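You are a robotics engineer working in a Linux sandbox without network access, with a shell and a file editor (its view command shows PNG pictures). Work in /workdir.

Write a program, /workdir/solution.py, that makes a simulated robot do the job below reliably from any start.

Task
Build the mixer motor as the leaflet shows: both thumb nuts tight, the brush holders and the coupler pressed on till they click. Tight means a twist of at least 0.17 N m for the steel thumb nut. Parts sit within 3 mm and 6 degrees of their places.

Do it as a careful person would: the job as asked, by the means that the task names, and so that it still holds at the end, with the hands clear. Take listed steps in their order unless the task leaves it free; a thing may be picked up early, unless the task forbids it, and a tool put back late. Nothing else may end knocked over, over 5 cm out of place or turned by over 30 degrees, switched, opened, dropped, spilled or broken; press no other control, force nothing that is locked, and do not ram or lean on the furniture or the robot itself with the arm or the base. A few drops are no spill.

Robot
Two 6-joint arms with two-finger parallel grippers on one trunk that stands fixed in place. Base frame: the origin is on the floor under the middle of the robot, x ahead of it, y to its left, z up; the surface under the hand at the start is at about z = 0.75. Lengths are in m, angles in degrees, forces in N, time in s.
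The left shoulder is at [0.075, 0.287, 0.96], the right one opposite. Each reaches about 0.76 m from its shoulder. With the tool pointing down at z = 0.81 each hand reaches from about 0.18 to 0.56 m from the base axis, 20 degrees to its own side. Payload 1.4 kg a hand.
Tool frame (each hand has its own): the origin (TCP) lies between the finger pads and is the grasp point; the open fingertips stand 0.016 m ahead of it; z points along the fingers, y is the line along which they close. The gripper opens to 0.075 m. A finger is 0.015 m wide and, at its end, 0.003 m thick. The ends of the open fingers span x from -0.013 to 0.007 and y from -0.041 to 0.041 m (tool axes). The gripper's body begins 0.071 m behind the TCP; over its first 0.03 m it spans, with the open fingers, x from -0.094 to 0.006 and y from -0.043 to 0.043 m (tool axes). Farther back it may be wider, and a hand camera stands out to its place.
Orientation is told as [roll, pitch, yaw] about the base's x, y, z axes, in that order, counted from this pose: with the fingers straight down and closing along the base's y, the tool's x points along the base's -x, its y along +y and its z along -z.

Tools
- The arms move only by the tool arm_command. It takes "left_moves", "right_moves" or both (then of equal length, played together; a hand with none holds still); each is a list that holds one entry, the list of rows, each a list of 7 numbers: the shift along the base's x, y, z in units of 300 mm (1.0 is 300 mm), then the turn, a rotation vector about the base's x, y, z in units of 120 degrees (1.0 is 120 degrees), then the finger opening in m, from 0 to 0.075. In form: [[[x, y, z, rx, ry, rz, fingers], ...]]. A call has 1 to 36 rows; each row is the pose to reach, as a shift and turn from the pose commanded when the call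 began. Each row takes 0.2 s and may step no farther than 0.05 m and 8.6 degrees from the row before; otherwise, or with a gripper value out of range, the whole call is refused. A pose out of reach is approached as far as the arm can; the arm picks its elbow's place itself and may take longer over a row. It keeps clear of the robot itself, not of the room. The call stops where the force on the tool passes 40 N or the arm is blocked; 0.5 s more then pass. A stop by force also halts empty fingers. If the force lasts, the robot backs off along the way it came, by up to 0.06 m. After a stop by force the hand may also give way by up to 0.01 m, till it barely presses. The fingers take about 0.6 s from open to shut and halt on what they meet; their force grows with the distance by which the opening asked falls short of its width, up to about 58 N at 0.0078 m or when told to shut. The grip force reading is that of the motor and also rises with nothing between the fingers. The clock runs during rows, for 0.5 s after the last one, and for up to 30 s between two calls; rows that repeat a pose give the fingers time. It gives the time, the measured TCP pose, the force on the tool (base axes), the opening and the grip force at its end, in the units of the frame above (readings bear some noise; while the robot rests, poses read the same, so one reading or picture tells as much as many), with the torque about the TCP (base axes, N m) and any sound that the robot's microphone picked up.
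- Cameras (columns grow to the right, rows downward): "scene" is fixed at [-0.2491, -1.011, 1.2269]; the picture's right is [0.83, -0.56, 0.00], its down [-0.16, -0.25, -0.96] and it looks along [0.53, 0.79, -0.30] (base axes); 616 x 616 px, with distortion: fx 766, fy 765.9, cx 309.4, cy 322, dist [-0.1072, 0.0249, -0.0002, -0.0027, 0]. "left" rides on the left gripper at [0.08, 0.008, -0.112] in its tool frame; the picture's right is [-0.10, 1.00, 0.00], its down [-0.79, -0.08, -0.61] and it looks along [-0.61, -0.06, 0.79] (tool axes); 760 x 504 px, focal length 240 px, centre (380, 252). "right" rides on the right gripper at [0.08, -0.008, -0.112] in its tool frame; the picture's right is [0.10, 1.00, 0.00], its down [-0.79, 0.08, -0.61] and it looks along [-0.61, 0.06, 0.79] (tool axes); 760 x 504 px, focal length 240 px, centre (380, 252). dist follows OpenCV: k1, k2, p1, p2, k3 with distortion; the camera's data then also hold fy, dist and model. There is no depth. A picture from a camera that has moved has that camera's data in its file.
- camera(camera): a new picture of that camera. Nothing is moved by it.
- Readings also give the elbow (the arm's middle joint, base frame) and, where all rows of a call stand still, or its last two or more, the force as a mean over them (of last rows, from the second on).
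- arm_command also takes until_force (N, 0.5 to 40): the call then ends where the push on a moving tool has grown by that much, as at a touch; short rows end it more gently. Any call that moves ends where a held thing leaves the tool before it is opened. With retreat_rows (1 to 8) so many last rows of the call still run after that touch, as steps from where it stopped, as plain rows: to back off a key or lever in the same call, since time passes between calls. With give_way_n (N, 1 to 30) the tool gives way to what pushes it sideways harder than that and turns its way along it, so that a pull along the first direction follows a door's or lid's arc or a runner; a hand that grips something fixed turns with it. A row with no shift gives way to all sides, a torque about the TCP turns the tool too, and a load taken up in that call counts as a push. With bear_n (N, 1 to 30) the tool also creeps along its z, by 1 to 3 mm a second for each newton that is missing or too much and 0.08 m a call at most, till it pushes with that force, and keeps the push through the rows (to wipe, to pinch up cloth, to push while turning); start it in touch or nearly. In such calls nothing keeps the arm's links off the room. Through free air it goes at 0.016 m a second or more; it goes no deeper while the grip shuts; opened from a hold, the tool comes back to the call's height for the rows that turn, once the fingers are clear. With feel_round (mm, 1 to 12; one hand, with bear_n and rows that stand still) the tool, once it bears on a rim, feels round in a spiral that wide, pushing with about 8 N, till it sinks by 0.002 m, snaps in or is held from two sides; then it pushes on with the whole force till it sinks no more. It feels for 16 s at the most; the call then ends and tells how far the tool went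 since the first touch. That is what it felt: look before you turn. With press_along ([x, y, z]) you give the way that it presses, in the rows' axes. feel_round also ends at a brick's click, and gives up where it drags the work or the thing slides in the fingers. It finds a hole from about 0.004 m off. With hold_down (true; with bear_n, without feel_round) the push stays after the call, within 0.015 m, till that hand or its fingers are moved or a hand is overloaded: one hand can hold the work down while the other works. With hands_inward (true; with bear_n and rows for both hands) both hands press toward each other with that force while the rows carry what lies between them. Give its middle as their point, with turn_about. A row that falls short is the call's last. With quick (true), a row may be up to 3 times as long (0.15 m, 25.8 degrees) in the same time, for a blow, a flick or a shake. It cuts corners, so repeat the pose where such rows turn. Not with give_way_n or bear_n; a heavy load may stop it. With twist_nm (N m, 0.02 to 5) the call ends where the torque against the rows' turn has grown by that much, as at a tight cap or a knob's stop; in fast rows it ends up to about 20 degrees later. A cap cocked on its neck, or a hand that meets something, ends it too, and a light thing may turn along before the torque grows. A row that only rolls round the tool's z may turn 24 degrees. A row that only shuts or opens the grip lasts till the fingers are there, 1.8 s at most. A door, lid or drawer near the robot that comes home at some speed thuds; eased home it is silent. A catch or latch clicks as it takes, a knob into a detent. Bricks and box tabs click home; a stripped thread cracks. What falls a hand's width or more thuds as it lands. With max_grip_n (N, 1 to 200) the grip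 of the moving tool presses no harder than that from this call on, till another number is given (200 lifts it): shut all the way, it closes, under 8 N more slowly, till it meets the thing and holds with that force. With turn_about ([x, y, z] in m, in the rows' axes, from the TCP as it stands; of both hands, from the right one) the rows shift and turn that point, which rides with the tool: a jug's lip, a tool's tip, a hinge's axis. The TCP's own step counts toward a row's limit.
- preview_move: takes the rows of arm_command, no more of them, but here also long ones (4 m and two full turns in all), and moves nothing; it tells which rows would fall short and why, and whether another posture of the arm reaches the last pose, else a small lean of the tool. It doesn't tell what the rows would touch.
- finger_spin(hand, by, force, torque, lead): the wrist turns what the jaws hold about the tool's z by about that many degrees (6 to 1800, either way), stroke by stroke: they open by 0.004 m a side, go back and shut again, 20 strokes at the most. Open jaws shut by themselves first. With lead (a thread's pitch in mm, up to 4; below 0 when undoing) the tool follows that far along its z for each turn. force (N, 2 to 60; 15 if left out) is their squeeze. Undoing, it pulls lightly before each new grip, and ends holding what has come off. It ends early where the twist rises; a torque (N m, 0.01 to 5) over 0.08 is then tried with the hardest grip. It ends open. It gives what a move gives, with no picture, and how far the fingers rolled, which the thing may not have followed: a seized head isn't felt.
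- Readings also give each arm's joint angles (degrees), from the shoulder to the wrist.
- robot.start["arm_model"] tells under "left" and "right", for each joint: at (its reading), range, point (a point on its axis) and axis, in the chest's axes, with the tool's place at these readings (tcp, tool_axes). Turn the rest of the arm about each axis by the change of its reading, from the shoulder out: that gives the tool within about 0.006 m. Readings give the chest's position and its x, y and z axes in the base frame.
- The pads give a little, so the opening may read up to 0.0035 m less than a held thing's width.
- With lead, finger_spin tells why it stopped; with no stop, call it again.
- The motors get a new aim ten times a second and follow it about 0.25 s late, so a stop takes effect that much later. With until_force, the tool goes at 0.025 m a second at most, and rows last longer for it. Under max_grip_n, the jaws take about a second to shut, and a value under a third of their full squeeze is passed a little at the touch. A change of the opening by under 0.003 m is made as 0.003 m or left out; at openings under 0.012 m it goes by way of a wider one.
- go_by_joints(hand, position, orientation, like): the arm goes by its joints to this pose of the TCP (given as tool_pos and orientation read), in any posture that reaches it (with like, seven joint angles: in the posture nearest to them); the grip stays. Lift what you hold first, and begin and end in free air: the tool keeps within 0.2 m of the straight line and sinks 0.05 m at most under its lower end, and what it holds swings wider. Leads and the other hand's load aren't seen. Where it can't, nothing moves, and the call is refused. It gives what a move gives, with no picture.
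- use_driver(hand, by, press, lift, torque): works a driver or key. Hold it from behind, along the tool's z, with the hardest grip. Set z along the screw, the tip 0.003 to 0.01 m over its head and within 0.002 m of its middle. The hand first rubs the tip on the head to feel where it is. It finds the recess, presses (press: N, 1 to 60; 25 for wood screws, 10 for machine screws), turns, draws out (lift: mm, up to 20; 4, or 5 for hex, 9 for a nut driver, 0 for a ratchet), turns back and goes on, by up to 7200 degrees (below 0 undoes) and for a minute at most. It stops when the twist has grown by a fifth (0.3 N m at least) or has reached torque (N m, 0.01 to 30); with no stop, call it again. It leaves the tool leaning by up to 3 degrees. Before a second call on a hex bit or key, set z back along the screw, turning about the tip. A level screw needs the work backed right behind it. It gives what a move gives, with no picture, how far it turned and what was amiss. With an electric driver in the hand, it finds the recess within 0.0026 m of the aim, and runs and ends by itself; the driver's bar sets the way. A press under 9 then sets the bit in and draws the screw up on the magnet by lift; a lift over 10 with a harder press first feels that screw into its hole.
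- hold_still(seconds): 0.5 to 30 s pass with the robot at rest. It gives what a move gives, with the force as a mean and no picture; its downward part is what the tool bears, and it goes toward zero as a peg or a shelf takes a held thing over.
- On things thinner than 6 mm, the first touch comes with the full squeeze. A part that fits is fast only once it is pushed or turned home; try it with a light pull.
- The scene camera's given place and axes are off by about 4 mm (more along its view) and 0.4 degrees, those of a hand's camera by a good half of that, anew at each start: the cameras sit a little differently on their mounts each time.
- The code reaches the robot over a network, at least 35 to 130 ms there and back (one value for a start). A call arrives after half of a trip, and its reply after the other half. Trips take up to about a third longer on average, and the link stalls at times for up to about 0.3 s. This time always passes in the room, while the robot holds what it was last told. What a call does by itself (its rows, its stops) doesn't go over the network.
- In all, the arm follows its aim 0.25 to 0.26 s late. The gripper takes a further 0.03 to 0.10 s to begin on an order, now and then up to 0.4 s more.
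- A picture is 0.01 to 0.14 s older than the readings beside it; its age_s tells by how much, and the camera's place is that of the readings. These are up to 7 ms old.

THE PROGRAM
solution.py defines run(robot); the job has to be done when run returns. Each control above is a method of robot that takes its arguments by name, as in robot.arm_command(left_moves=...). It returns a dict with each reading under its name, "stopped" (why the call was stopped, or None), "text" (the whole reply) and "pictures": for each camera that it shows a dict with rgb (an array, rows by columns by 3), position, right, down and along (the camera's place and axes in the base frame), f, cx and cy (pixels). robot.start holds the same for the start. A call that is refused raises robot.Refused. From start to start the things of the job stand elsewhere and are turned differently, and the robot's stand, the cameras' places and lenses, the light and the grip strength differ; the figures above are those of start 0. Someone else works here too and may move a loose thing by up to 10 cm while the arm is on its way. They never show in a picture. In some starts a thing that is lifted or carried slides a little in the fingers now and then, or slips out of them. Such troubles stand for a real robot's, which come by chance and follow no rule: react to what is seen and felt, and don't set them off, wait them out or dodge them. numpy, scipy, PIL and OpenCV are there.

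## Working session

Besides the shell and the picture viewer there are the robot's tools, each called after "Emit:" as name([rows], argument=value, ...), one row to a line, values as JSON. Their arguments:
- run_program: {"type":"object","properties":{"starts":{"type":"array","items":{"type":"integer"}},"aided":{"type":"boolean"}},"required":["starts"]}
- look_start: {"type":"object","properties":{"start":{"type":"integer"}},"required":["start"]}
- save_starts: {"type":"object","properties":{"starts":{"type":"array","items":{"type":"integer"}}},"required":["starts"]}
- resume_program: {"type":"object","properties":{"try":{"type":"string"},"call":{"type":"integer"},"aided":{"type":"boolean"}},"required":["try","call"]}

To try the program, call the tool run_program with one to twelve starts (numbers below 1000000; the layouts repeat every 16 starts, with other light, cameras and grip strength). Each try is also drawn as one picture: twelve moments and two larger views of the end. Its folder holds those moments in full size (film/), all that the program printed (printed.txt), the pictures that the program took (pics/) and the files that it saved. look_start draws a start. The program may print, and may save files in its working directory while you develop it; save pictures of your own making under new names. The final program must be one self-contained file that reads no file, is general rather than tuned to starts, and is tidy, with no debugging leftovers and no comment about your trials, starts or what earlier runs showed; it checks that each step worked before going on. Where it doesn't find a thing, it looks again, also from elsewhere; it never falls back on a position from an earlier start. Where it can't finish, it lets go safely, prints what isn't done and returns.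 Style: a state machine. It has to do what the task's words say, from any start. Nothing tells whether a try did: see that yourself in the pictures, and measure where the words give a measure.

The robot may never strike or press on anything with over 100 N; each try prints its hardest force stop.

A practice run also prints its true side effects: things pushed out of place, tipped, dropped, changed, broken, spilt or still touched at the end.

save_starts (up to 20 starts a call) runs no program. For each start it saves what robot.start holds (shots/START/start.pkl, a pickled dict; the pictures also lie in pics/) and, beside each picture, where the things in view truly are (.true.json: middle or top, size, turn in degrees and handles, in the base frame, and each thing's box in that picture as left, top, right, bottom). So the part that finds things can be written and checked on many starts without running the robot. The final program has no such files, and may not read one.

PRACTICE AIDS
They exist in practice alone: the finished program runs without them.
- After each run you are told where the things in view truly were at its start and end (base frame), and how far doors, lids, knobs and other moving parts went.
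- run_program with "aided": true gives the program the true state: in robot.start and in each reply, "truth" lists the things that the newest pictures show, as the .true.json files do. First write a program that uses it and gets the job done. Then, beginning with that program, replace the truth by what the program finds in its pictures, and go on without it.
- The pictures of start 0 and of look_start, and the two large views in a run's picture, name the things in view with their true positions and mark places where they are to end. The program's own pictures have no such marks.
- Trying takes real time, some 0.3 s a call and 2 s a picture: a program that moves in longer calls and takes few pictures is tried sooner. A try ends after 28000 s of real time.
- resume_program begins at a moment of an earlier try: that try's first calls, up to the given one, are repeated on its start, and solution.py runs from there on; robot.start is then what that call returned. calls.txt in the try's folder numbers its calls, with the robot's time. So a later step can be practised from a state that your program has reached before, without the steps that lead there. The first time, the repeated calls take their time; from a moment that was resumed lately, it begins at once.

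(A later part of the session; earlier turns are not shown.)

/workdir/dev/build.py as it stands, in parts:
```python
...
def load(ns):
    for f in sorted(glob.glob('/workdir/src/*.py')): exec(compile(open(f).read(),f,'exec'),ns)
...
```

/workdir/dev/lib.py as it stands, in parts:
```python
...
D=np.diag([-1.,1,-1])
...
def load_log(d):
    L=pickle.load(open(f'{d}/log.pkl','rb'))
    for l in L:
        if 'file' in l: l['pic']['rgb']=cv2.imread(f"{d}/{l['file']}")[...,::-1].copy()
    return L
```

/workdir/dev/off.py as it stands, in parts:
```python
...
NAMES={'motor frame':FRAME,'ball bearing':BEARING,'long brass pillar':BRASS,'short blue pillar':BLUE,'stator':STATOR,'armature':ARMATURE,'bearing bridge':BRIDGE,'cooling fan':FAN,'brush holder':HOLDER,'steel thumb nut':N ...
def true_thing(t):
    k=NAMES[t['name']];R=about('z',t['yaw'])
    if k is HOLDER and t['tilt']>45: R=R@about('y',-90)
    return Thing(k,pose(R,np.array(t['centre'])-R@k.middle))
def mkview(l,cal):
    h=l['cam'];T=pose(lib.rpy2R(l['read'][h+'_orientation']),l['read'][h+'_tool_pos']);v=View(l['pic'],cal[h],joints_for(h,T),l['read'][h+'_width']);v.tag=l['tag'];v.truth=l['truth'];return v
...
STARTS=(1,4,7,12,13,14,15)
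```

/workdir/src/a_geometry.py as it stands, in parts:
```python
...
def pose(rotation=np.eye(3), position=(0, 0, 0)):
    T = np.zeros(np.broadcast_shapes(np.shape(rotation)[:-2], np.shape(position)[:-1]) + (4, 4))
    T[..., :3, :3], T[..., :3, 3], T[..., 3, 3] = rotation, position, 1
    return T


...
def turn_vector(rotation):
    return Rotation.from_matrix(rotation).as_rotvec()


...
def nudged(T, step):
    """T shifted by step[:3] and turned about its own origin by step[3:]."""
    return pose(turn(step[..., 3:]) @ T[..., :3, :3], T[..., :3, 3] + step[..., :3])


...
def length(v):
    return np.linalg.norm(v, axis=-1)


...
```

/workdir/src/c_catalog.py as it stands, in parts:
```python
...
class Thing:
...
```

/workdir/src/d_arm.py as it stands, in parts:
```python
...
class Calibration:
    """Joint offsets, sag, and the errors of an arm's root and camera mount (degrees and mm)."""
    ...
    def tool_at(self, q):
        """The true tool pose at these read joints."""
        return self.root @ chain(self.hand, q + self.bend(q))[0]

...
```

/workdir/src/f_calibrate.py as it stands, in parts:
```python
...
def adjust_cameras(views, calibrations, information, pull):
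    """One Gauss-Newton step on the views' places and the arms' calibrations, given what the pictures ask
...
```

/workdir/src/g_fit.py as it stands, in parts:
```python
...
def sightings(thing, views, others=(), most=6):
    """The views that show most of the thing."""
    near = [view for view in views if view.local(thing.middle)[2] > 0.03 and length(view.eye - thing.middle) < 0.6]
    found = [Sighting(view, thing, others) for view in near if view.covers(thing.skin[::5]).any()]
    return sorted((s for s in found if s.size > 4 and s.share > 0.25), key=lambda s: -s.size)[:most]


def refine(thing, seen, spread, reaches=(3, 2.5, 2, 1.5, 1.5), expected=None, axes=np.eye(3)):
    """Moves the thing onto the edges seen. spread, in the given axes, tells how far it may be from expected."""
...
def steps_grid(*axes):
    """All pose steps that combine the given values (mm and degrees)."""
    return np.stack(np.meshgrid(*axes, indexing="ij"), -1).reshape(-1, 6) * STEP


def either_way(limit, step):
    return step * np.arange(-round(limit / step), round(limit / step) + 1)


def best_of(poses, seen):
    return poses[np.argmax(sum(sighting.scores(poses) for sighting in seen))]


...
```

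```bash
cd /workdir; cat dev/lib.py dev/collect.py dev/off.py dev/model_test.py dev/sfm.py dev/build.py
```

```text
import numpy as np, pickle, time, cv2, os
from scipy.spatial.transform import Rotation as Rot
D=np.diag([-1.,1,-1])
def rpy2R(rpy): return Rot.from_euler('xyz',rpy,degrees=True).as_matrix()@D
def R2rpy(R): return Rot.from_matrix(R@D).as_euler('xyz',degrees=True)
def T_(R,p):
    T=np.eye(4);T[:3,:3]=R;T[:3,3]=p;return T
def rv(v): return Rot.from_rotvec(v).as_matrix()
def Rz(d): return rv([0,0,np.radians(d)])
def Ry(d): return rv([0,np.radians(d),0])
def Rx(d): return rv([np.radians(d),0,0])
def tool(yaw,tilt=0,az=None):
    az=yaw if az is None else az
    return Rz(az)@Ry(-tilt)@Rz(yaw-az)@D
def camT(p): return T_(np.array([p['right'],p['down'],p['along']]).T,p['position'])
class Dev:
    def __init__(s,robot):
        s.r=robot; s.last=dict(robot.start); s.log=[]; s.n=0
        s.cmd={h:s.pose(h) for h in('left','right')}; s.w={h:s.last[h+'_width'] for h in s.cmd}
    def pose(s,h): return T_(rpy2R(s.last[h+'_orientation']),s.last[h+'_tool_pos'])
    def upd(s,r):
        s.last.update({k:v for k,v in r.items() if k!='pictures'}); return r
    def go(s,h,p=None,R=None,w=None,step=.03,rstep=7,hold=0,quiet=False,**k):
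        C=s.cmd[h]; p=C[:3,3] if p is None else np.array(p,float); R=C[:3,:3] if R is None else R
        if w is not None: s.w[h]=w
        dp=p-C[:3,3]; v=Rot.from_matrix(R@C[:3,:3].T).as_rotvec(degrees=True)
        n=min(36-hold,int(max(np.linalg.norm(dp)/step,np.linalg.norm(v)/rstep))+1)
        rows=[[*(dp*i/n/.3),*(v*i/n/120),s.w[h]] for i in list(range(1,n+1))+[n]*hold]
        r=s.upd(s.r.arm_command(**{h+'_moves':[[list(map(float,x)) for x in rows]]},**k))
        s.cmd[h]=T_(R,p); P=s.pose(h)
        e=(P[:3,3]-p)*1e3
        if r['stopped'] or np.linalg.norm(e)>12: s.cmd[h]=P
        if not quiet: print('GO',h,np.round(p,4),'err',e.round(1),r[h+'_orientation'],'F',r[h+'_wrist_force'],'w',r[h+'_width'],r[h+'_finger_force'],r['stopped'],r['t'],[l for l in r['text'].split('\n') if not l.startswith(('left_','right_','chest','t:')) and 'joints allow' not in l])
        return r
    def pic(s,c,tag=''):
        r=s.r.camera(camera=c); p=r['pictures'][c]; s.n+=1
        s.log.append(dict(cam=c,tag=tag,pic={k:v for k,v in p.items()},truth=r.get('truth'),read={k:v for k,v in s.last.items() if k not in('truth','pictures','text')},cmd={h:v.copy() for h,v in s.cmd.items()}))
        return r
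    def save(s,f='log.pkl'): pickle.dump(s.log,open(f,'wb'))
def fk(m,q,base=np.array([0,0,.96])):
    """returns T, axes(6,3), points(6,3); q in degrees (7)"""
    R=np.eye(3);t=base.astype(float).copy();A=[];P=[]
    for k in(0,1,3,4,5,6):
        a=np.array(m['axis'][k]);a=a/np.linalg.norm(a);p=np.array(m['point'][k])
        A.append(R@a);P.append(R@p+t);Q=rv(a*np.radians(q[k]-m['at'][k]));t=t+R@(p-Q@p);R=R@Q
    return T_(R@np.array(m['tool_axes']).T,R@m['tcp']+t),np.array(A),np.array(P)
def ik(h,T):
    s=1 if h=='left' else -1;R=T[:3,:3];W=T[:3,3]-.1664*R[:,2]-.044*R[:,0]-[.06,s*.3,.96]
    az=np.arctan2(W[1],W[0]);Q=Rz(-np.degrees(az))@R;z=Q[:,2]
    pit=np.arctan2(z[0],-z[2]);q6=np.arcsin(z[1])
    r=np.hypot(W[0],W[1])-.02-.0739*np.sin(pit);hh=W[2]+.0739*np.cos(pit);d=np.hypot(r,hh)
    if d>.264+.2523-.002: return None
    a1=np.arctan2(hh,r)+np.arccos((d*d+.264**2-.2523**2)/(2*d*.264));a2=np.arctan2(hh-.264*np.sin(a1),r-.264*np.cos(a1))
    ax=np.array([np.cos(pit),0,np.sin(pit)]);q7=np.arctan2(np.cross(ax,-Q[:,0])@-z,ax@-Q[:,0])
    a1,a2,pit,q6,q7,az=np.degrees([a1,a2,pit,q6,q7,az])
    return np.array([-s*az,90-a1,0,a1-a2+13.76,76.24+a2-pit,90+s*q6,s*q7])
def ok(h,T,m=3):
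    q=ik(h,T)
    return q is not None and abs(q[4])<88-m and abs(q[6])<118-m and 2+m<q[3]<175-m and 2+m<q[5]<178-m and q[1]>-45
def proj(p,X,T=None):
    T=camT(p) if T is None else T;P=(np.asarray(X)-T[:3,3])@T[:3,:3];x=P[...,0]/P[...,2];y=P[...,1]/P[...,2]
    if 'dist' in p:
        k1,k2,p1,p2,k3=p['dist'];r=x*x+y*y;g=1+k1*r+k2*r*r+k3*r**3;x,y=x*g+2*p1*x*y+p2*(r+2*x*x),y*g+p1*(r+2*y*y)+2*p2*x*y
    return np.stack([p['f']*x+p['cx']-.5,p.get('fy',p['f'])*y+p['cy']-.5],-1)
def plane_view(p,O,ex,ey,xr,yr,res,T=None):
    xs=np.arange(xr[0],xr[1],res);ys=np.arange(yr[0],yr[1],res);X=np.asarray(O)+xs[None,:,None]*np.asarray(ex)+ys[:,None,None]*np.asarray(ey)
    uv=proj(p,X,T).astype(np.float32);return cv2.remap(p['rgb'][...,::-1].copy(),uv[...,0],uv[...,1],cv2.INTER_CUBIC)
def grid(im,xr,yr,res,step,col=(0,255,0)):
    o=im.copy()
    for v in np.arange(np.ceil(xr[0]/step)*step,xr[1],step):
        u=int(round((v-xr[0])/res));cv2.line(o,(u,0),(u,im.shape[0]),col,1);cv2.putText(im,f'{v*1e3:.0f}',(u+1,10),0,.33,(0,255,255),1)
    for v in np.arange(np.ceil(yr[0]/step)*step,yr[1],step):
        u=int(round((v-yr[0])/res));cv2.line(o,(0,u),(im.shape[1],u),col,1);cv2.putText(im,f'{v*1e3:.0f}',(1,u-1),0,.33,(0,255,255),1)
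    return cv2.addWeighted(im,.8,o,.2,0)
from scipy.spatial import ConvexHull
def _hull(pts): return np.unique(ConvexHull(np.array(pts)*1e-3).equations.round(6),axis=0)
def _fing(prof): return _hull([(x,y,z) for x,z in prof for y in(0,np.interp(-z,[-16,0,55],[3,6,20.5]))])
def _box(x0,x1,y,z0,z1): return _hull([(x,v,z) for x in(x0,x1) for v in(-y,y) for z in(z0,z1)])
FING=[_fing([(6.5,16),(-5,16),(-38,-20),(-38,-68),(6.5,-68),(6.5,-55)]),_fing([(-36,-18),(-96,-51),(-96,-68),(-36,-68),(-36,-55)])]
BODY=[_box(-94,6,47,-101,-68),_box(-75,-13,31,-260,-100),_box(-15,105,22,-140,-106)]
def gdist(P,w):
    Q=P.copy();Q[...,1]=abs(Q[...,1]);d=np.min([(Q@h[:,:3].T+h[:,3]).max(-1) for h in BODY],0);Q[...,1]-=w/2
    return np.minimum(d,np.min([(Q@h[:,:3].T+h[:,3]).max(-1) for h in FING],0))
GV=np.array([(x,y,z) for x,z,yy in[(6.5,16,41),(-5,16,41),(-96,-51,58),(105,-106,22),(105,-140,22)] for y in(-yy,yy)])*1e-3
def truth_cloud(tr):
    P=[]
    for t in tr:
        c=np.array(t['centre']);s=np.array(t['size']);R=Rz(t['yaw']);z0,z1=t['foot_top_z']
        if t['name']=='motor frame':
            P+=[c*[1,1,0]+R@[x,y,0]+[0,0,z0+.028] for x in np.linspace(-.065,.065,12) for y in np.linspace(-.045,.045,9)]
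            P+=[c*[1,1,0]+R@[x,0,0]+[0,0,z] for x in(-.04,.04) for z in np.linspace(z0,z1,20)]
        else:
            if t['tilt']: s=np.array([.031,.031,0])
            P+=[c*[1,1,0]+R@[x,y,0]+[0,0,z] for x in np.linspace(-s[0]/2,s[0]/2,5) for y in np.linspace(-s[1]/2,s[1]/2,4) for z in np.arange(z1,z0,-.02)]
    return np.array(P)
def clear(T,P,w=.075):
    G=GV@T[:3,:3].T+T[:3,3]
    return min(gdist((P-T[:3,3])@T[:3,:3],w).min(),G[:,2].min()-.75,np.maximum(.16-.3-0,np.maximum(G[:,0]-.17,G[:,2]-.9)).min())
def camtool(h):
    s=1 if h=='left' else -1;z=np.array([-.08,-.008*s,.104]);z/=np.linalg.norm(z);x=np.array([-.1*s,1,0]);x/=np.linalg.norm(x);return T_(np.array([x,np.cross(z,x),z]).T,[.08,.008*s,-.112])
def look_at(p,c,half,n,T=None):
    T=camT(p) if T is None else T;v=np.asarray(c)-T[:3,3];v/=np.linalg.norm(v);ex=np.cross(v,[0,0,1]);ex/=np.linalg.norm(ex)
    return plane_view(p,c,ex,np.cross(v,ex),(-half,half-1e-9),(-half,half-1e-9),2*half/n,T)
def mosaic(ims,cols):
    h=max(i.shape[0] for i in ims);w=max(i.shape[1] for i in ims)
    ims=[cv2.copyMakeBorder(i,0,h-i.shape[0],0,w-i.shape[1],0) for i in ims]
    while len(ims)%cols: ims.append(np.zeros_like(ims[0]))
    return np.vstack([np.hstack(ims[i:i+cols]) for i in range(0,len(ims),cols)])
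def load_log(d):
    L=pickle.load(open(f'{d}/log.pkl','rb'))
    for l in L:
        if 'file' in l: l['pic']['rgb']=cv2.imread(f"{d}/{l['file']}")[...,::-1].copy()
    return L
import sys; sys.path.insert(0,'/workdir/dev')
import lib,build,pickle; build.load(globals())
SURVEY=[(.30,.34,0,0,0),(.45,.36,0,25,0),(.42,.44,-75,5,0),(.36,.26,0,5,25),(.43,.26,-85,0,0),(.45,.2,0,25,0),(.41,.08,-95,5,10),(.43,.03,-10,25,0),(.30,.08,-20,0,0),(.38,.13,55,5,-10),(.43,.30,75,0,-10),(.36,.30,10,10,-25)]
def spose(h,v):
    s=SIDES[h];x,y,yaw,p,l=v;return pose(tool_axes(s*yaw,p,s*l),[x,s*y,.93])
class D2(lib.Dev):
    def jgo(s,h,T,w=None,hold=1):
        if w is not None: s.w[h]=w
        C=s.cmd[h];q0=joints_for(h,C);q1=joints_for(h,T)
        for n in range(1,200):
            P=chain(h,q0+(q1-q0)*(np.arange(n+1)/n)[:,None])[0];st=np.array([gap(a,b) for a,b in zip(P,P[1:])])
            if length(st[:,:3]).max()<.045 and np.degrees(length(st[:,3:]).max())<8: break
        P=list(P[1:])+[P[-1]]*hold
        while P:
            C=s.cmd[h];rows=[[*map(float,gap(C,p)/([.3]*3+[np.radians(120)]*3)),s.w[h]] for p in P[:20]]
            r=s.upd(s.r.arm_command(**{h+'_moves':[rows]}));s.cmd[h]=P[:20][-1];P=P[20:]
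            e=gap(s.cmd[h],s.pose(h))
            if r['stopped'] or 'reach' in r['text']: print('TROUBLE',h,r['stopped'],e.round(3),r['text'][:300]);s.cmd[h]=s.pose(h)
        print(h,(e[:3]*1e3).round(1),np.degrees(e[3:]).round(1),r[h+'_wrist_force'],r[h+'_torque'])
    def pic(s,c,tag=''):
        r=super().pic(c,tag);l=s.log[-1];cv2.imwrite(f'p{s.n}.png',l['pic'].pop('rgb')[...,::-1]);l['file']=f'p{s.n}.png';return r
def run(robot):
    sys.stdout=open('out.txt','w');cv2.setNumThreads(1)
    d=D2(robot);rng=np.random.default_rng(1)
    for h in SIDES:
        p=d.cmd[h][:3,3].copy()
        if p[2]<.95: p[2]=.96;d.go(h,p)
    park=lambda h: pose(tool_axes(SIDES[h]*30),[.24,SIDES[h]*.45,1.0])
    for h in SIDES: d.jgo(h,park(h))
    tr=d.pic('scene')['truth']
    for h in SIDES:
        for v in SURVEY: d.jgo(h,spose(h,v),w=.03);r=d.pic(h,'survey');tr=list({(t['name'],tuple(t['centre'])):t for t in tr+r['truth']}.values())
        d.jgo(h,park(h))
    P=lib.truth_cloud(tr);xmax=max(t['centre'][0] for t in tr)-.02
    for h in SIDES:
        s=SIDES[h];n=0
        for t in sorted(tr,key=lambda t:-s*t['centre'][1]):
            c=np.array(t['centre'])
            if c[1]*s<-.02 or n>=8: continue
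            for i in range(400):
                yaw=rng.uniform(-110,110);R=lib.tool(yaw,max(0,rng.uniform(-25,10+i/10)));T=pose(R,[c[0],c[1],t['foot_top_z'][1]+rng.uniform(.035,.05+i*1e-4)])
                U=T.copy();U[2,3]=max(.91,T[2,3]);U[:2,3]-=.03*unit(T[:2,3]-arm_root(h)[:2])
                if T[0,3]>xmax or T[0,3]<.27 or min(joint_room(h,joints_for(h,T)),joint_room(h,joints_for(h,U)))<4: continue
                if min(lib.clear(pose(R,T[:3,3]+(U-T)[:3,3]*f),P) for f in np.linspace(0,1,8))<.016: continue
                w=float(rng.choice([.02,.04,.06,.075]));d.jgo(h,U,w=w,hold=0);d.go(h,T[:3,3],hold=2,quiet=True);d.pic(h,('test',t['name']));d.go(h,U[:3,3],quiet=True);n+=1;break
        d.jgo(h,park(h))
    d.save()
if __name__=='__main__':
    for v in SURVEY: q=joints_for('left',spose('left',v));print(v,q.round(0),joint_room('left',q).round(0))
import sys,os,time; sys.path.insert(0,'/workdir/dev')
os.environ['OMP_NUM_THREADS']='1';os.environ['OPENBLAS_NUM_THREADS']='1'
import lib,build,pickle; build.load(globals())
np.set_printoptions(suppress=True,precision=2,linewidth=200);cv2.setNumThreads(1)
NAMES={'motor frame':FRAME,'ball bearing':BEARING,'long brass pillar':BRASS,'short blue pillar':BLUE,'stator':STATOR,'armature':ARMATURE,'bearing bridge':BRIDGE,'cooling fan':FAN,'brush holder':HOLDER,'steel thumb nut':NUT,'black coupler':COUPLER,'peg board':BOARD}
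def true_thing(t):
    k=NAMES[t['name']];R=about('z',t['yaw'])
    if k is HOLDER and t['tilt']>45: R=R@about('y',-90)
    return Thing(k,pose(R,np.array(t['centre'])-R@k.middle))
def mkview(l,cal):
    h=l['cam'];T=pose(lib.rpy2R(l['read'][h+'_orientation']),l['read'][h+'_tool_pos']);v=View(l['pic'],cal[h],joints_for(h,T),l['read'][h+'_width']);v.tag=l['tag'];v.truth=l['truth'];return v
def survey(s,cached=True):
    dn=f'/workdir/runs/008_start{s}' if isinstance(s,int) else s;L=lib.load_log(dn);cal={h:Calibration(h) for h in SIDES}
    V=[mkview(l,cal) for l in L if l['tag']=='survey'];f=dn+'/cal.pkl'
    if cached and os.path.exists(f):
        vals,cams,spots=pickle.load(open(f,'rb'));cal={h:Calibration(h,vals[h]) for h in SIDES}
        for v,c in zip(V,cams): v.camera=c;v.mount=cal[v.hand].mount
    else:
        spots=calibrate_by_spots(V,cal);pickle.dump(({h:c.values for h,c in cal.items()},[v.camera for v in V],spots),open(f,'wb'))
    tr={(t['name'],tuple(t['centre'])):t for l in L for t in l['truth'] or [] if t['name'] in NAMES}
    return L,V,cal,spots,[true_thing(t) for t in tr.values()]
def draw(v,things,c,half=.04,n=300,others=()):
    p=dict(rgb=v.rgb,f=v.focal,cx=v.centre[0]+.5,cy=v.centre[1]+.5);c=np.asarray(c);im=lib.look_at(p,c,half,n,v.camera)
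    z=unit(c-v.eye);ex=unit(np.cross(z,UP));ey=np.cross(z,ex)
    for t in things:
        X=carry(t.pose,t.kind.shape.outline(carry(inverse(t.pose),v.eye))[0]);X=X[~v.behind(X,[o for o in list(things)+list(others) if o is not t])];d=X-v.eye;d=d/(d@z)[:,None]*length(c-v.eye)
        for u in np.c_[d@ex,d@ey]/half*n/2+n/2: cv2.circle(im,tuple((u*16).astype(int)),12,(0,255,0),-1,16,4)
    return im
STARTS=(1,4,7,12,13,14,15)
import sys; sys.path.insert(0,'/workdir/dev')
import lib,build,pickle; build.load(globals())
from sfm import skew
import scipy.sparse as sp
np.set_printoptions(suppress=True,precision=2,linewidth=220)
def torques(h,q):
    T,P=chain(h,q);out=about('z',q[...,0])[...,0];com=T[...,:3,3]+T[...,:3,:3]@[-.035,0,-.09]
    r=np.einsum('nkj,nj->nk',np.concatenate([P,com[:,None]],1),out)
    m=np.array([0,1.2,.9,.4,.8]);t=[9.8*(m[k+1:]*(r[:,k+1:]-r[:,k:k+1])).sum(1) for k in range(3)]
    ax=(about('z',q[...,0])@about('y',-q[...,3]))[...,0];w=np.cross(com-P[:,3],[0,0,-8.])
    return np.stack([0*t[0],-t[0],-t[1],-t[2],(w*ax).sum(1),-(w*T[:,:3,2]).sum(1)],1)
def model(h,q,v):
    tq=torques(h,q);d=v[:6]+v[6:12]*tq+v[24:30]*np.tanh(tq/.05);d[:,1:4]=np.cumsum(d[:,1:4],1)
    T=chain(h,q+d)[0];r=arm_root(h);B=pose(turn(np.radians(v[15:18])),r+v[12:15]*MM)@pose(position=-r)
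    return B@T@nudged(camera_mount(h),np.r_[v[18:21]*MM,np.radians(v[21:24])])
def gaps(A,B): return np.c_[(B[:,:3,3]-A[:,:3,3])*1e3,np.degrees(turn_vector(B[:,:3,:3]@A[:,:3,:3].transpose(0,2,1)))]
def reduced(S,f):
    Ts,X,ci,pi,xy,e=[S[k] for k in('Ts','X','ci','pi','xy','e')];k=e<1;ci,pi,xy=ci[k],pi[k],xy[k];n=len(Ts);m=len(X)
    R=Ts[ci,:3,:3];d=X[pi]-Ts[ci,:3,3];P=np.einsum('nji,nj->ni',R,d);z=np.maximum(P[:,2],.02)
    A=np.zeros((len(z),2,3));A[:,0,0]=A[:,1,1]=1/z;A[:,:,2]=-P[:,:2]/z[:,None]**2;A*=f/.5
    Jx=A@R.transpose(0,2,1);Jc=np.concatenate([-Jx*1e-3,Jx@skew(d)*np.pi/180],2)
    V=np.zeros((m,3,3));np.add.at(V,pi,Jx.transpose(0,2,1)@Jx);V+=np.eye(3)*1e-4
    U=np.zeros((n,6,6));np.add.at(U,ci,Jc.transpose(0,2,1)@Jc);Wm=Jc.transpose(0,2,1)@Jx
    rows=(ci[:,None,None]*6+np.arange(6)[:,None])+np.zeros((1,1,3),int);cols=(pi[:,None,None]*3+np.arange(3))+np.zeros((1,6,1),int)
    W=sp.csr_matrix((Wm.ravel(),(rows.ravel(),cols.ravel())),shape=(6*n,3*m));Y=sp.csr_matrix(((Wm@np.linalg.inv(V)[pi]).ravel(),(rows.ravel(),cols.ravel())),shape=(6*n,3*m))
    return sp.block_diag(U).toarray()-(Y@W.T).toarray(),np.bincount(ci,minlength=n)
def fit(dn,sig,src,show=False):
    L=[l for l in pickle.load(open(dn+'/log.pkl','rb')) if l['cam']!='scene'];S=pickle.load(open(dn+'/sfm.pkl','rb'));H,cnt=reduced(S,240.1);n=len(L)
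    C=np.linalg.inv(H+np.diag(np.tile([1/50**2]*3+[1/10**2]*3,n)));hs=np.array([l['cam'] for l in L]);q=np.zeros((n,6))
    for i,l in enumerate(L):
        h=l['cam'];a=pose(lib.rpy2R(l['read'][h+'_orientation']),l['read'][h+'_tool_pos']);b=lib.camT(l['pic'])@inverse(camera_mount(h));b[:3,:3]=Rotation.from_matrix(b[:3,:3]).as_matrix()
        q[i]=joints_for(h,nudged(a,gap(a,b)*src))
    N=len(sig);v=np.zeros((2,N));keep=np.repeat(cnt>40,6)
    def allm(v):
        T=np.zeros((n,4,4))
        for k,h in enumerate(SIDES): T[hs==h]=model(h,q[hs==h],v[k])
        return T
    Sig=np.diag(np.tile([.4**2]*3+[.08**2]*3,n));K=np.linalg.inv((C+Sig)[keep][:,keep]);pr=np.tile(1/np.maximum(sig,1e-4)**2,2)
    for it in range(3):
        T=allm(v);r=gaps(T,S['Ts']).ravel()[keep];J=np.stack([gaps(T,allm(v+1e-3*e.reshape(2,N))).ravel()[keep]*1e3 for e in np.eye(2*N)],1)
        A=J.T@K@J+np.diag(pr);v=v+np.linalg.solve(A,J.T@K@r-pr*v.ravel()).reshape(2,N)
    r=gaps(allm(v),S['Ts']).ravel()[keep];s=(Sig[keep][:,keep]@K@r).reshape(-1,6)
    ev=r@K@r+(pr*v.ravel()**2).sum()+np.linalg.slogdet(A)[1]-np.log(pr).sum()
    return ev,v,s,q[cnt>40],np.sqrt(np.diag(np.linalg.inv(A))).reshape(2,N)
if __name__=='__main__':
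    ds=[f'runs/008_start{s}' for s in(1,4,7,12,13,14,15)]+['runs/004_start0','runs/004_start2']
    base=np.r_[[1.5]*6,0,.3,.3,.5,.5,.5,[1]*3,[.2]*3,[1.5]*3,[.25]*3,0,0,0,.2,.2,.2]
    def var(idx,val): b=base.copy();b[idx]=val;return b
    for name,sig,src in[('base',base,0),('cam',base,1),('mid',base,.5),('nobase',var(slice(12,18),0),.5),('noplay',var(slice(24,30),0),.5),('nosag56',var(slice(10,12),0),.5)]:
        R=[fit(d,sig,src) for d in ds];print(name,np.array([r[0] for r in R]).round(0),np.sum([r[0] for r in R]).round(0),np.vstack([r[2] for r in R]).std(0))
        if name=='mid':
            V=np.vstack([r[1] for r in R]);print(V[:8,:12]);print('mean',V.mean(0));print('sd  ',V.std(0));print('post',np.vstack([r[4] for r in R]).mean(0))
import sys; sys.path.insert(0,'/workdir/dev')
from lib import *
import scipy.sparse as sp
from scipy.sparse.csgraph import connected_components
def gmask():
    m=np.full((504,760),255,np.uint8)
    cv2.fillPoly(m,[np.array([[325,205],[195,335],[240,420],[275,504],[490,504],[530,420],[585,335],[435,205],[428,325],[335,325]])],0)
    return m
def feats(rgb,mask):
    g=cv2.cvtColor(rgb,cv2.COLOR_RGB2GRAY)
    k,d=cv2.SIFT_create(2500,contrastThreshold=.012,enable_precise_upscale=True).detectAndCompute(g,mask)
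    d=np.sqrt(d/d.sum(1,keepdims=True))
    return np.array([p.pt for p in k]),d.astype(np.float32)
def skew(v):
    S=np.zeros(v.shape[:-1]+(3,3));S[...,0,1]=-v[...,2];S[...,0,2]=v[...,1];S[...,1,0]=v[...,2];S[...,1,2]=-v[...,0];S[...,2,0]=-v[...,1];S[...,2,1]=v[...,0];return S
def ba(Ts,T0,X,ci,pi,xy,f,iters=15,c=1.0,sp_=.02,sr=.2):
    n=len(Ts);m=len(X);Ts=Ts.copy();X=X.copy();lam=1e-4
    for it in range(iters):
        R=Ts[ci,:3,:3];d=X[pi]-Ts[ci,:3,3];P=np.einsum('nji,nj->ni',R,d);z=np.maximum(P[:,2],.02)
        r=(P[:,:2]/z[:,None]-xy)*f[ci,None];e=np.linalg.norm(r,axis=1);w=1/(1+(e/c)**2)*(P[:,2]>.02)
        A=np.zeros((len(r),2,3));A[:,0,0]=A[:,1,1]=1/z;A[:,:,2]=-P[:,:2]/z[:,None]**2;A*=f[ci,None,None]
        Jx=A@R.transpose(0,2,1);Jc=np.concatenate([-Jx,Jx@skew(d)],2)
        V=np.zeros((m,3,3));np.add.at(V,pi,w[:,None,None]*Jx.transpose(0,2,1)@Jx);V+=np.eye(3)*(1e-1+lam*np.trace(V,axis1=1,axis2=2)[:,None,None]*1e-2)
        gx=np.zeros((m,3));np.add.at(gx,pi,w[:,None]*np.einsum('nki,nk->ni',Jx,r))
        U=np.zeros((n,6,6));np.add.at(U,ci,w[:,None,None]*Jc.transpose(0,2,1)@Jc)
        gc=np.zeros((n,6));np.add.at(gc,ci,w[:,None]*np.einsum('nki,nk->ni',Jc,r))
        pr=np.array([1/sp_**2]*3+[1/sr**2]*3);U+=np.diag(pr)
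        gc+=pr*np.c_[Ts[:,:3,3]-T0[:,:3,3],Rot.from_matrix(Ts[:,:3,:3]@T0[:,:3,:3].transpose(0,2,1)).as_rotvec()]
        Wm=w[:,None,None]*Jc.transpose(0,2,1)@Jx
        rows=(ci[:,None,None]*6+np.arange(6)[:,None])+np.zeros((1,1,3),int);cols=(pi[:,None,None]*3+np.arange(3))+np.zeros((1,6,1),int)
        Vi=np.linalg.inv(V);W=sp.csr_matrix((Wm.ravel(),(rows.ravel(),cols.ravel())),shape=(6*n,3*m));Y=sp.csr_matrix(((Wm@Vi[pi]).ravel(),(rows.ravel(),cols.ravel())),shape=(6*n,3*m))
        S=sp.block_diag(U).toarray()-(Y@W.T).toarray()
        dc=-np.linalg.solve(S,gc.ravel()-Y@gx.ravel());dx=-np.einsum('nij,nj->ni',Vi,gx+(W.T@dc).reshape(-1,3));dc=dc.reshape(-1,6)
        Ts[:,:3,3]+=dc[:,:3];Ts[:,:3,:3]=Rot.from_rotvec(dc[:,3:]).as_matrix()@Ts[:,:3,:3];X+=dx
    return Ts,X,e
def triang(Ts,ci,pi,xy,m):
    d=np.einsum('nij,nj->ni',Ts[ci,:3,:3],np.c_[xy,np.ones(len(xy))]);d/=np.linalg.norm(d,axis=1)[:,None]
    M=np.eye(3)-d[:,:,None]*d[:,None,:];A=np.zeros((m,3,3));b=np.zeros((m,3));np.add.at(A,pi,M);np.add.at(b,pi,np.einsum('nij,nj->ni',M,Ts[ci,:3,3]))
    far=np.zeros((m,3));far[pi]=Ts[ci,:3,3]+d*.5
    return np.linalg.solve(A+1e-5*np.eye(3),(b+1e-5*far)[...,None])[...,0]
def run(dirn):
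    L=[l for l in load_log(dirn) if l['cam']!='scene']
    F=[feats(l['pic']['rgb'],gmask()) for l in L];T0=np.array([camT(l['pic']) for l in L]);f=np.array([l['pic']['f'] for l in L])
    N=[(F[i][0]+.5-[380,252])/f[i] for i in range(len(L))];off=np.cumsum([0]+[len(x) for x in N]);E=[]
    for i in range(len(L)):
        dist=np.linalg.norm(T0[:,:3,3]-T0[i,:3,3],axis=1)+.15*np.linalg.norm(T0[:,:3,2]-T0[i,:3,2],axis=1)
        for j in np.argsort(dist)[1:26]:
            S=F[i][1]@F[j][1].T;a=S.argmax(1);b=S.argmax(0);s1=S[np.arange(len(a)),a];S[np.arange(len(a)),a]=0;s2=S.max(1)
            k=np.nonzero((b[a]==np.arange(len(a)))&((1-s1)<.55*(1-s2)))[0]
            if len(k)<15: continue
            Rr=T0[j,:3,:3].T@T0[i,:3,:3];t=T0[j,:3,:3].T@(T0[i,:3,3]-T0[j,:3,3])
            _,inl=cv2.findEssentialMat(N[i][k],N[j][a[k]],np.eye(3),cv2.RANSAC,.999,.8/240)
            if inl is None or inl.sum()<13: continue
            k=k[inl.ravel()>0];E.append(np.c_[k+off[i],a[k]+off[j]])
    E=np.vstack(E);nc,lab=connected_components(sp.coo_matrix((np.ones(len(E)),(E[:,0],E[:,1])),shape=(off[-1],)*2),directed=False)
    cam=np.repeat(np.arange(len(L)),np.diff(off));xy=np.vstack(N)
    cnt=np.bincount(lab);uq=np.bincount(np.unique(np.c_[lab,cam],axis=0)[:,0]);ok=((cnt>=3)&(uq>=cnt*.9))[lab]
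    ci=cam[ok];xy=xy[ok];pi=np.unique(lab[ok],return_inverse=True)[1];m=pi.max()+1
    Ts=T0.copy()
    for c in(15,6,2,1,.5):
        X=triang(Ts,ci,pi,xy,m);Ts,X,e=ba(Ts,T0,X,ci,pi,xy,f,8,c);print(c,m,len(e),np.median(e),(e<1).mean())
    print('obs per cam',np.bincount(ci[e<1],minlength=len(L)))
    pickle.dump(dict(Ts=Ts,X=X,ci=ci,pi=pi,xy=xy,e=e),open(dirn+'/sfm.pkl','wb'))
if __name__=='__main__': run(sys.argv[1])
import glob,sys
def source(): return ''.join(open(f).read() for f in sorted(glob.glob('/workdir/src/*.py')))
def load(ns):
    for f in sorted(glob.glob('/workdir/src/*.py')): exec(compile(open(f).read(),f,'exec'),ns)
if __name__=='__main__': open('/workdir/solution.py','w').write(source())
```

View /workdir/start0/pics/000_scene.png

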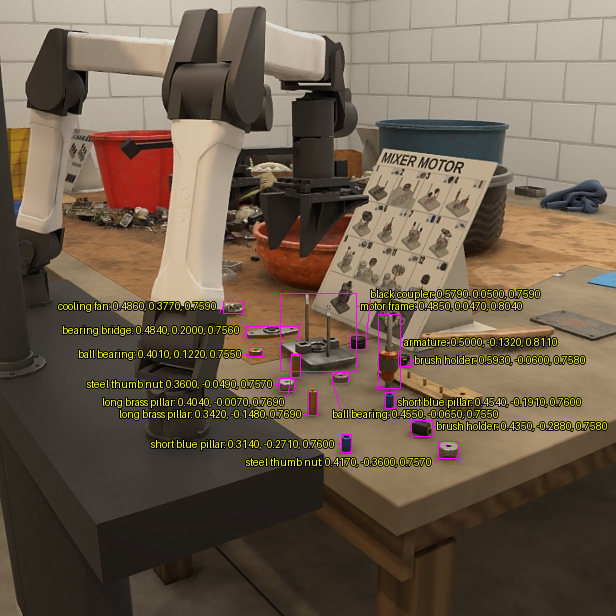

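View /workdir/dev/leaflet.png

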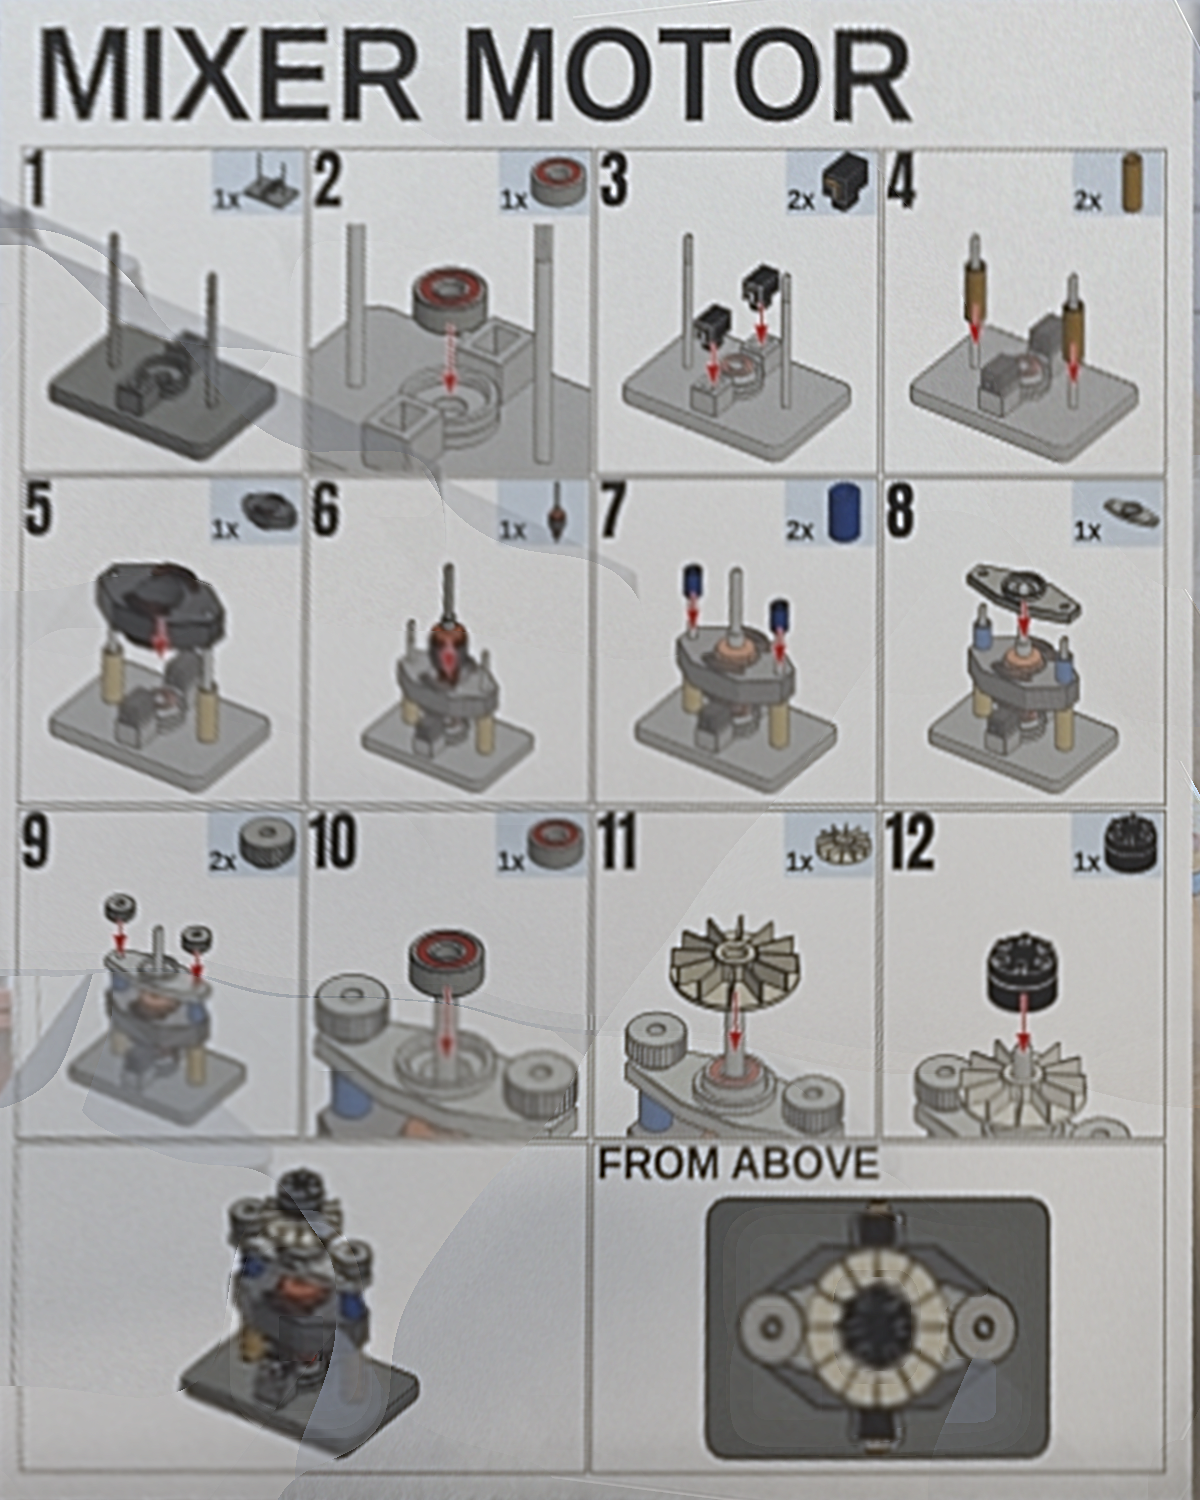

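```bash
cd /workdir; cat > dev/gt.py <<'EOF'
# ground-truth camera poses: free SfM aligned (similarity) on the true parts
from off import *
def simil(A,B):
    a,b=A.mean(0),B.mean(0);U,S,Vt=np.linalg.svd((B-b).T@(A-a));D=np.diag([1,1,np.linalg.det(U@Vt)]);R=U@D@Vt;s=(S*np.diag(D)).sum()/((A-a)**2).sum();return s,R,b-s*R@a
def gt(s):
    dn=f'/workdir/runs/008_start{s}';L=lib.load_log(dn);cal={h:Calibration(h) for h in SIDES}
    S=pickle.load(open(dn+'/sfm.pkl','rb'));V=[mkview(l,cal) for l in L if l['cam']!='scene'];cnt=np.bincount(S['ci'][S['e']<1],minlength=len(V))
    for v,T in zip(V,S['Ts']): v.camera=T.copy()
    tr={(t['name'],tuple(t['centre'])):t for l in L for t in l['truth'] or [] if t['name'] in NAMES};TT=[true_thing(t) for t in tr.values() if t['name']!='peg board']
    W=[v for v,c in zip(V,cnt) if c>40];X=S['X'].copy()
    for it in range(4):
        A=[];B=[];M=[]
        for t in TT:
            u=Thing(t.kind,t.pose.copy());seen=sightings(u,W,[o for o in TT if o is not t],10)
            if len(seen)<3: continue
            r=(12,4,2,2)[it];st=(2,1,1,1)[it]
            u.pose=best_of(nudged(u.pose,steps_grid(either_way(r,st),either_way(r,st),either_way(r*.7,st),[0],[0],[0])),seen)
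            m=refine(u,seen,np.array([20,20,20,.3,.3,3.]));A.append(u.middle);B.append(t.middle);M.append(m)
        A,B,M=map(np.array,(A,B,M));k=M>.3
        for j in range(3):
            sc,R,t=simil(A[k],B[k]);e=(sc*A@R.T+t-B)*1e3;k=(M>.3)&(length(e)<max(1.5,2.5*np.median(length(e[k]))))
        for v in V: v.camera=pose(R@v.camera[:3,:3],sc*R@v.eye+t)
        X=sc*X@R.T+t
        print(s,it,k.sum(),len(k),round(sc,4),np.degrees(turn_vector(R)),e[k].std(0),M.mean().round(2))
    pickle.dump(dict(cams=[v.camera for v in V],cnt=cnt,X=X),open(dn+'/gt.pkl','wb'))
if __name__=='__main__':
    for s in sys.argv[1:]: gt(int(s))
EOF
cd dev; (timeout 550 python3 gt.py 1 4 7 12 > /tmp/a.txt 2>&1 &) ; timeout 550 python3 gt.py 13 14 15; sleep 15; cat /tmp/a.txt
```

```text
13 0 15 16 1.0078 [-0.59  1.4   0.08] [0.38 0.39 0.43] 0.58
13 1 16 16 0.9999 [-0.02  0.15 -0.03] [0.35 0.36 0.65] 0.62
13 2 16 16 1.0 [-0. -0. -0.] [0.35 0.35 0.65] 0.62
13 3 16 16 1.0 [-0. -0. -0.] [0.34 0.36 0.65] 0.62
14 0 15 16 0.997 [ 0.   -0.71 -1.1 ] [0.31 0.25 0.61] 0.6
14 1 16 16 1.0 [-0.03  0.05 -0.01] [0.35 0.29 0.64] 0.59
14 2 16 16 0.9998 [ 0.03 -0.08 -0.  ] [0.33 0.28 0.63] 0.59
14 3 16 16 1.0001 [-0.02  0.03  0.01] [0.33 0.28 0.62] 0.59
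15 0 14 16 1.006 [-0.15 -0.11  0.25] [0.33 0.32 0.32] 0.54
15 1 16 16 1.0001 [ 0.05  0.03 -0.  ] [0.29 0.28 0.56] 0.56
15 2 16 16 1.0 [-0.01 -0.    0.  ] [0.3  0.28 0.56] 0.56
15 3 16 16 1.0 [-0. -0. -0.] [0.3  0.28 0.56] 0.56
1 0 15 16 1.0053 [0.05 1.4  0.76] [0.34 0.26 0.59] 0.57
1 1 15 16 0.9999 [ 0.02 -0.06 -0.01] [0.21 0.25 0.52] 0.59
1 2 15 16 1.0001 [-0.01  0.02  0.01] [0.34 0.24 0.54] 0.59
1 3 15 16 0.9999 [-0.01 -0.01 -0.01] [0.23 0.25 0.58] 0.59
4 0 15 16 1.0042 [-0.05  0.29  1.28] [0.25 0.28 0.55] 0.6
4 1 15 16 1.0002 [-0.05  0.16 -0.01] [0.25 0.25 0.54] 0.61
4 2 16 16 0.9999 [ 0.   -0.01 -0.  ] [0.26 0.25 0.64] 0.61
4 3 16 16 1.0 [-0.    0.02  0.  ] [0.26 0.26 0.67] 0.61
7 0 15 16 0.9982 [0.43 1.54 0.16] [0.35 0.28 0.54] 0.58
7 1 15 16 1.0002 [ 0.04 -0.01 -0.01] [0.35 0.29 0.46] 0.61
7 2 15 16 1.0 [-0.   -0.03  0.01] [0.33 0.25 0.44] 0.61
7 3 15 16 1.0001 [ 0.01  0.03 -0.01] [0.35 0.31 0.45] 0.61
12 0 15 16 0.9969 [-0.13  0.67 -0.31] [0.5  0.38 0.63] 0.55
12 1 13 16 1.0005 [-0.    0.16  0.02] [0.33 0.27 0.43] 0.56
12 2 14 16 1.0 [-0.05  0.15 -0.  ] [0.32 0.26 0.52] 0.56
12 3 14 16 1.0 [ 0.01 -0.01  0.  ] [0.32 0.25 0.52] 0.56
```

```bash
cd /workdir/dev; cat > t1.py <<'EOF'
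from off import *
A=[]
for s in STARTS:
    dn=f'/workdir/runs/008_start{s}';L=lib.load_log(dn);cal={h:Calibration(h) for h in SIDES};G=pickle.load(open(dn+'/gt.pkl','rb'))
    V=[mkview(l,cal) for l in L if l['cam']!='scene']
    for v,c in zip(V,G['cams']): v.camera=c
    V=[v for v,c in zip(V,G['cnt']) if c>60]
    for i in range(3): adjust_cameras(V,cal,np.eye(6*len(V))*1e4,np.zeros(6*len(V)))
    e=np.array([gap(cal[v.hand].tool_at(v.joints)@v.mount,v.camera)/STEP for v in V]);sv=np.array([v.tag=='survey' for v in V])
    print(s,len(V),'survey',e[sv].mean(0),e[sv].std(0),'test',e[~sv].mean(0),e[~sv].std(0))
    A+=[c.values for c in cal.values()]
A=np.array(A);print(A);print(A.mean(0));print(A.std(0))
EOF
python3 t1.py
```

```text
1 28 survey [ 0.22 -0.11 -0.1  -0.01 -0.01  0.  ] [0.57 0.95 0.64 0.06 0.07 0.09] test [-0.06  0.36  0.22  0.    0.04  0.01] [1.43 0.52 0.32 0.05 0.07 0.11]
4 33 survey [ 0.1   0.04 -0.03  0.   -0.    0.01] [0.36 0.76 0.27 0.06 0.06 0.11] test [-0.09 -0.06  0.04 -0.02 -0.01  0.01] [0.63 0.61 0.38 0.07 0.06 0.1 ]
7 24 survey [ 0.14 -0.06 -0.03 -0.01  0.   -0.01] [0.38 0.69 0.42 0.08 0.07 0.11] test [ 0.39  0.34  0.08 -0.04  0.01 -0.03] [0.45 0.49 0.18 0.   0.06 0.14]
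12 28 survey [ 0.12 -0.05 -0.02 -0.   -0.    0.02] [0.45 0.74 0.24 0.06 0.05 0.12] test [ 0.03  0.16  0.03  0.01 -0.03  0.01] [0.51 0.5  0.43 0.04 0.1  0.09]
13 19 survey [ 0.12  0.05 -0.03 -0.01 -0.01  0.01] [0.53 0.78 0.4  0.03 0.08 0.11] test [ 0.05 -0.21  0.18  0.03  0.03 -0.08] [0.24 0.14 0.18 0.03 0.05 0.12]
14 33 survey [ 0.05  0.11 -0.03  0.   -0.    0.  ] [0.36 0.57 0.32 0.04 0.05 0.11] test [-0.16 -0.21  0.07  0.    0.   -0.03] [0.57 0.64 0.25 0.05 0.05 0.11]
15 28 survey [ 0.02  0.04 -0.05  0.02 -0.   -0.  ] [0.28 0.49 0.36 0.06 0.07 0.11] test [ 0.18 -0.09  0.12 -0.04  0.02 -0.01] [0.34 0.54 0.24 0.02 0.04 0.12]
[[ -0.13  -0.05   0.18  -0.8   -0.12  -2.8    0.03   0.05   0.38   0.87   2.91  -0.23  -1.86  -0.01  -0.64  -0.     0.93   0.23  -1.37   0.02  -0.15   0.01]
 [ -0.04  -0.98   0.64  -3.93   0.02   3.57   0.02   0.05   0.76   0.63  13.61   2.56  -2.18  -0.41  -0.86  -0.    -3.6    0.49   4.79  -0.41   0.01  -0.03]
 [ -0.16   0.21  -0.29   1.53   0.43   0.33   0.05   0.03   0.4    0.89  -4.18   0.1   -0.16  -0.13  -0.54  -0.     1.3   -1.31  -2.55   0.03   0.08   0.04]
 [ -0.52  -0.55  -0.3   -1.72   1.06   4.97   0.03   0.06   0.48   0.69   9.53   3.88  -0.39  -0.11  -0.95  -0.    -1.68  -0.9    0.5   -0.13   0.1    0.  ]
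 [  0.03  -0.83   0.3   -3.36   0.12   0.82   0.02   0.06   0.58   0.84  12.62  -0.43  -1.05   0.33  -1.16   0.    -1.54   0.04  -0.4    0.08  -0.22  -0.01]
 [ -0.24  -0.33   0.02  -1.09   0.18   1.19   0.02   0.04   0.66   0.67   4.49   2.02  -0.46  -0.06  -0.76  -0.    -2.91  -0.26   3.48  -0.13  -0.02   0.01]
 [  0.48  -1.04   0.61  -1.9   -2.02  -0.61   0.02   0.05   0.43   0.84   6.37   2.59  -1.04  -0.13  -0.77   0.    -1.01  -1.19   2.13   0.1    0.01   0.04]
 [  0.29  -0.15   0.05  -0.93  -0.36  -2.12   0.03   0.04   0.48   0.79   4.39  -1.84  -0.35  -0.08  -0.66   0.    -0.32   0.35  -1.6    0.29  -0.17   0.  ]
 [  0.58  -0.46  -0.52  -0.01  -2.14   0.72   0.04   0.04   0.51   0.91   3.07   3.46   0.39  -0.    -1.15   0.    -1.42  -0.19   1.41   0.09   0.08  -0.  ]
 [ -0.86  -0.05   1.17  -3.65   2.12  -2.48   0.06   0.05   0.35   0.66   4.92  -2.37   0.52  -0.31   0.38  -0.    -3.32  -0.41   0.39  -0.04  -0.53   0.04]
 [  0.1    0.06  -0.22  -1.17  -0.33  -3.98   0.03   0.05   0.38   0.7    6.59  -1.9   -0.63  -0.19  -0.48   0.     1.99  -2.12  -2.16   0.1    0.19   0.1 ]
 [  1.01   0.46  -1.     3.88  -2.56  -1.69   0.05   0.02   0.35   0.86 -10.63   0.92   1.87  -0.03  -0.78   0.     0.92  -1.64  -1.71   0.01   0.14   0.06]
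 [  0.04   0.12  -0.39  -0.31  -0.05  -1.65   0.05   0.05   0.46   0.82   3.09  -1.66  -0.87   0.05  -0.92   0.     0.97   1.91  -3.37   0.09  -0.26  -0.05]
 [ -0.04  -0.61  -0.11  -0.76  -0.79   2.8    0.02   0.04   0.64   0.7    4.18   3.66  -0.18   0.03  -1.11  -0.     1.78   1.01  -1.94   0.03  -0.17  -0.06]]
[ 0.04 -0.3   0.01 -1.02 -0.32 -0.07  0.03  0.05  0.49  0.78  4.35  0.77 -0.46 -0.08 -0.74  0.   -0.57 -0.28 -0.17  0.01 -0.06  0.01]
[0.45 0.45 0.53 1.97 1.21 2.51 0.01 0.01 0.12 0.09 5.93 2.17 0.97 0.17 0.37 0.   1.85 1.05 2.32 0.15 0.19 0.04]
```

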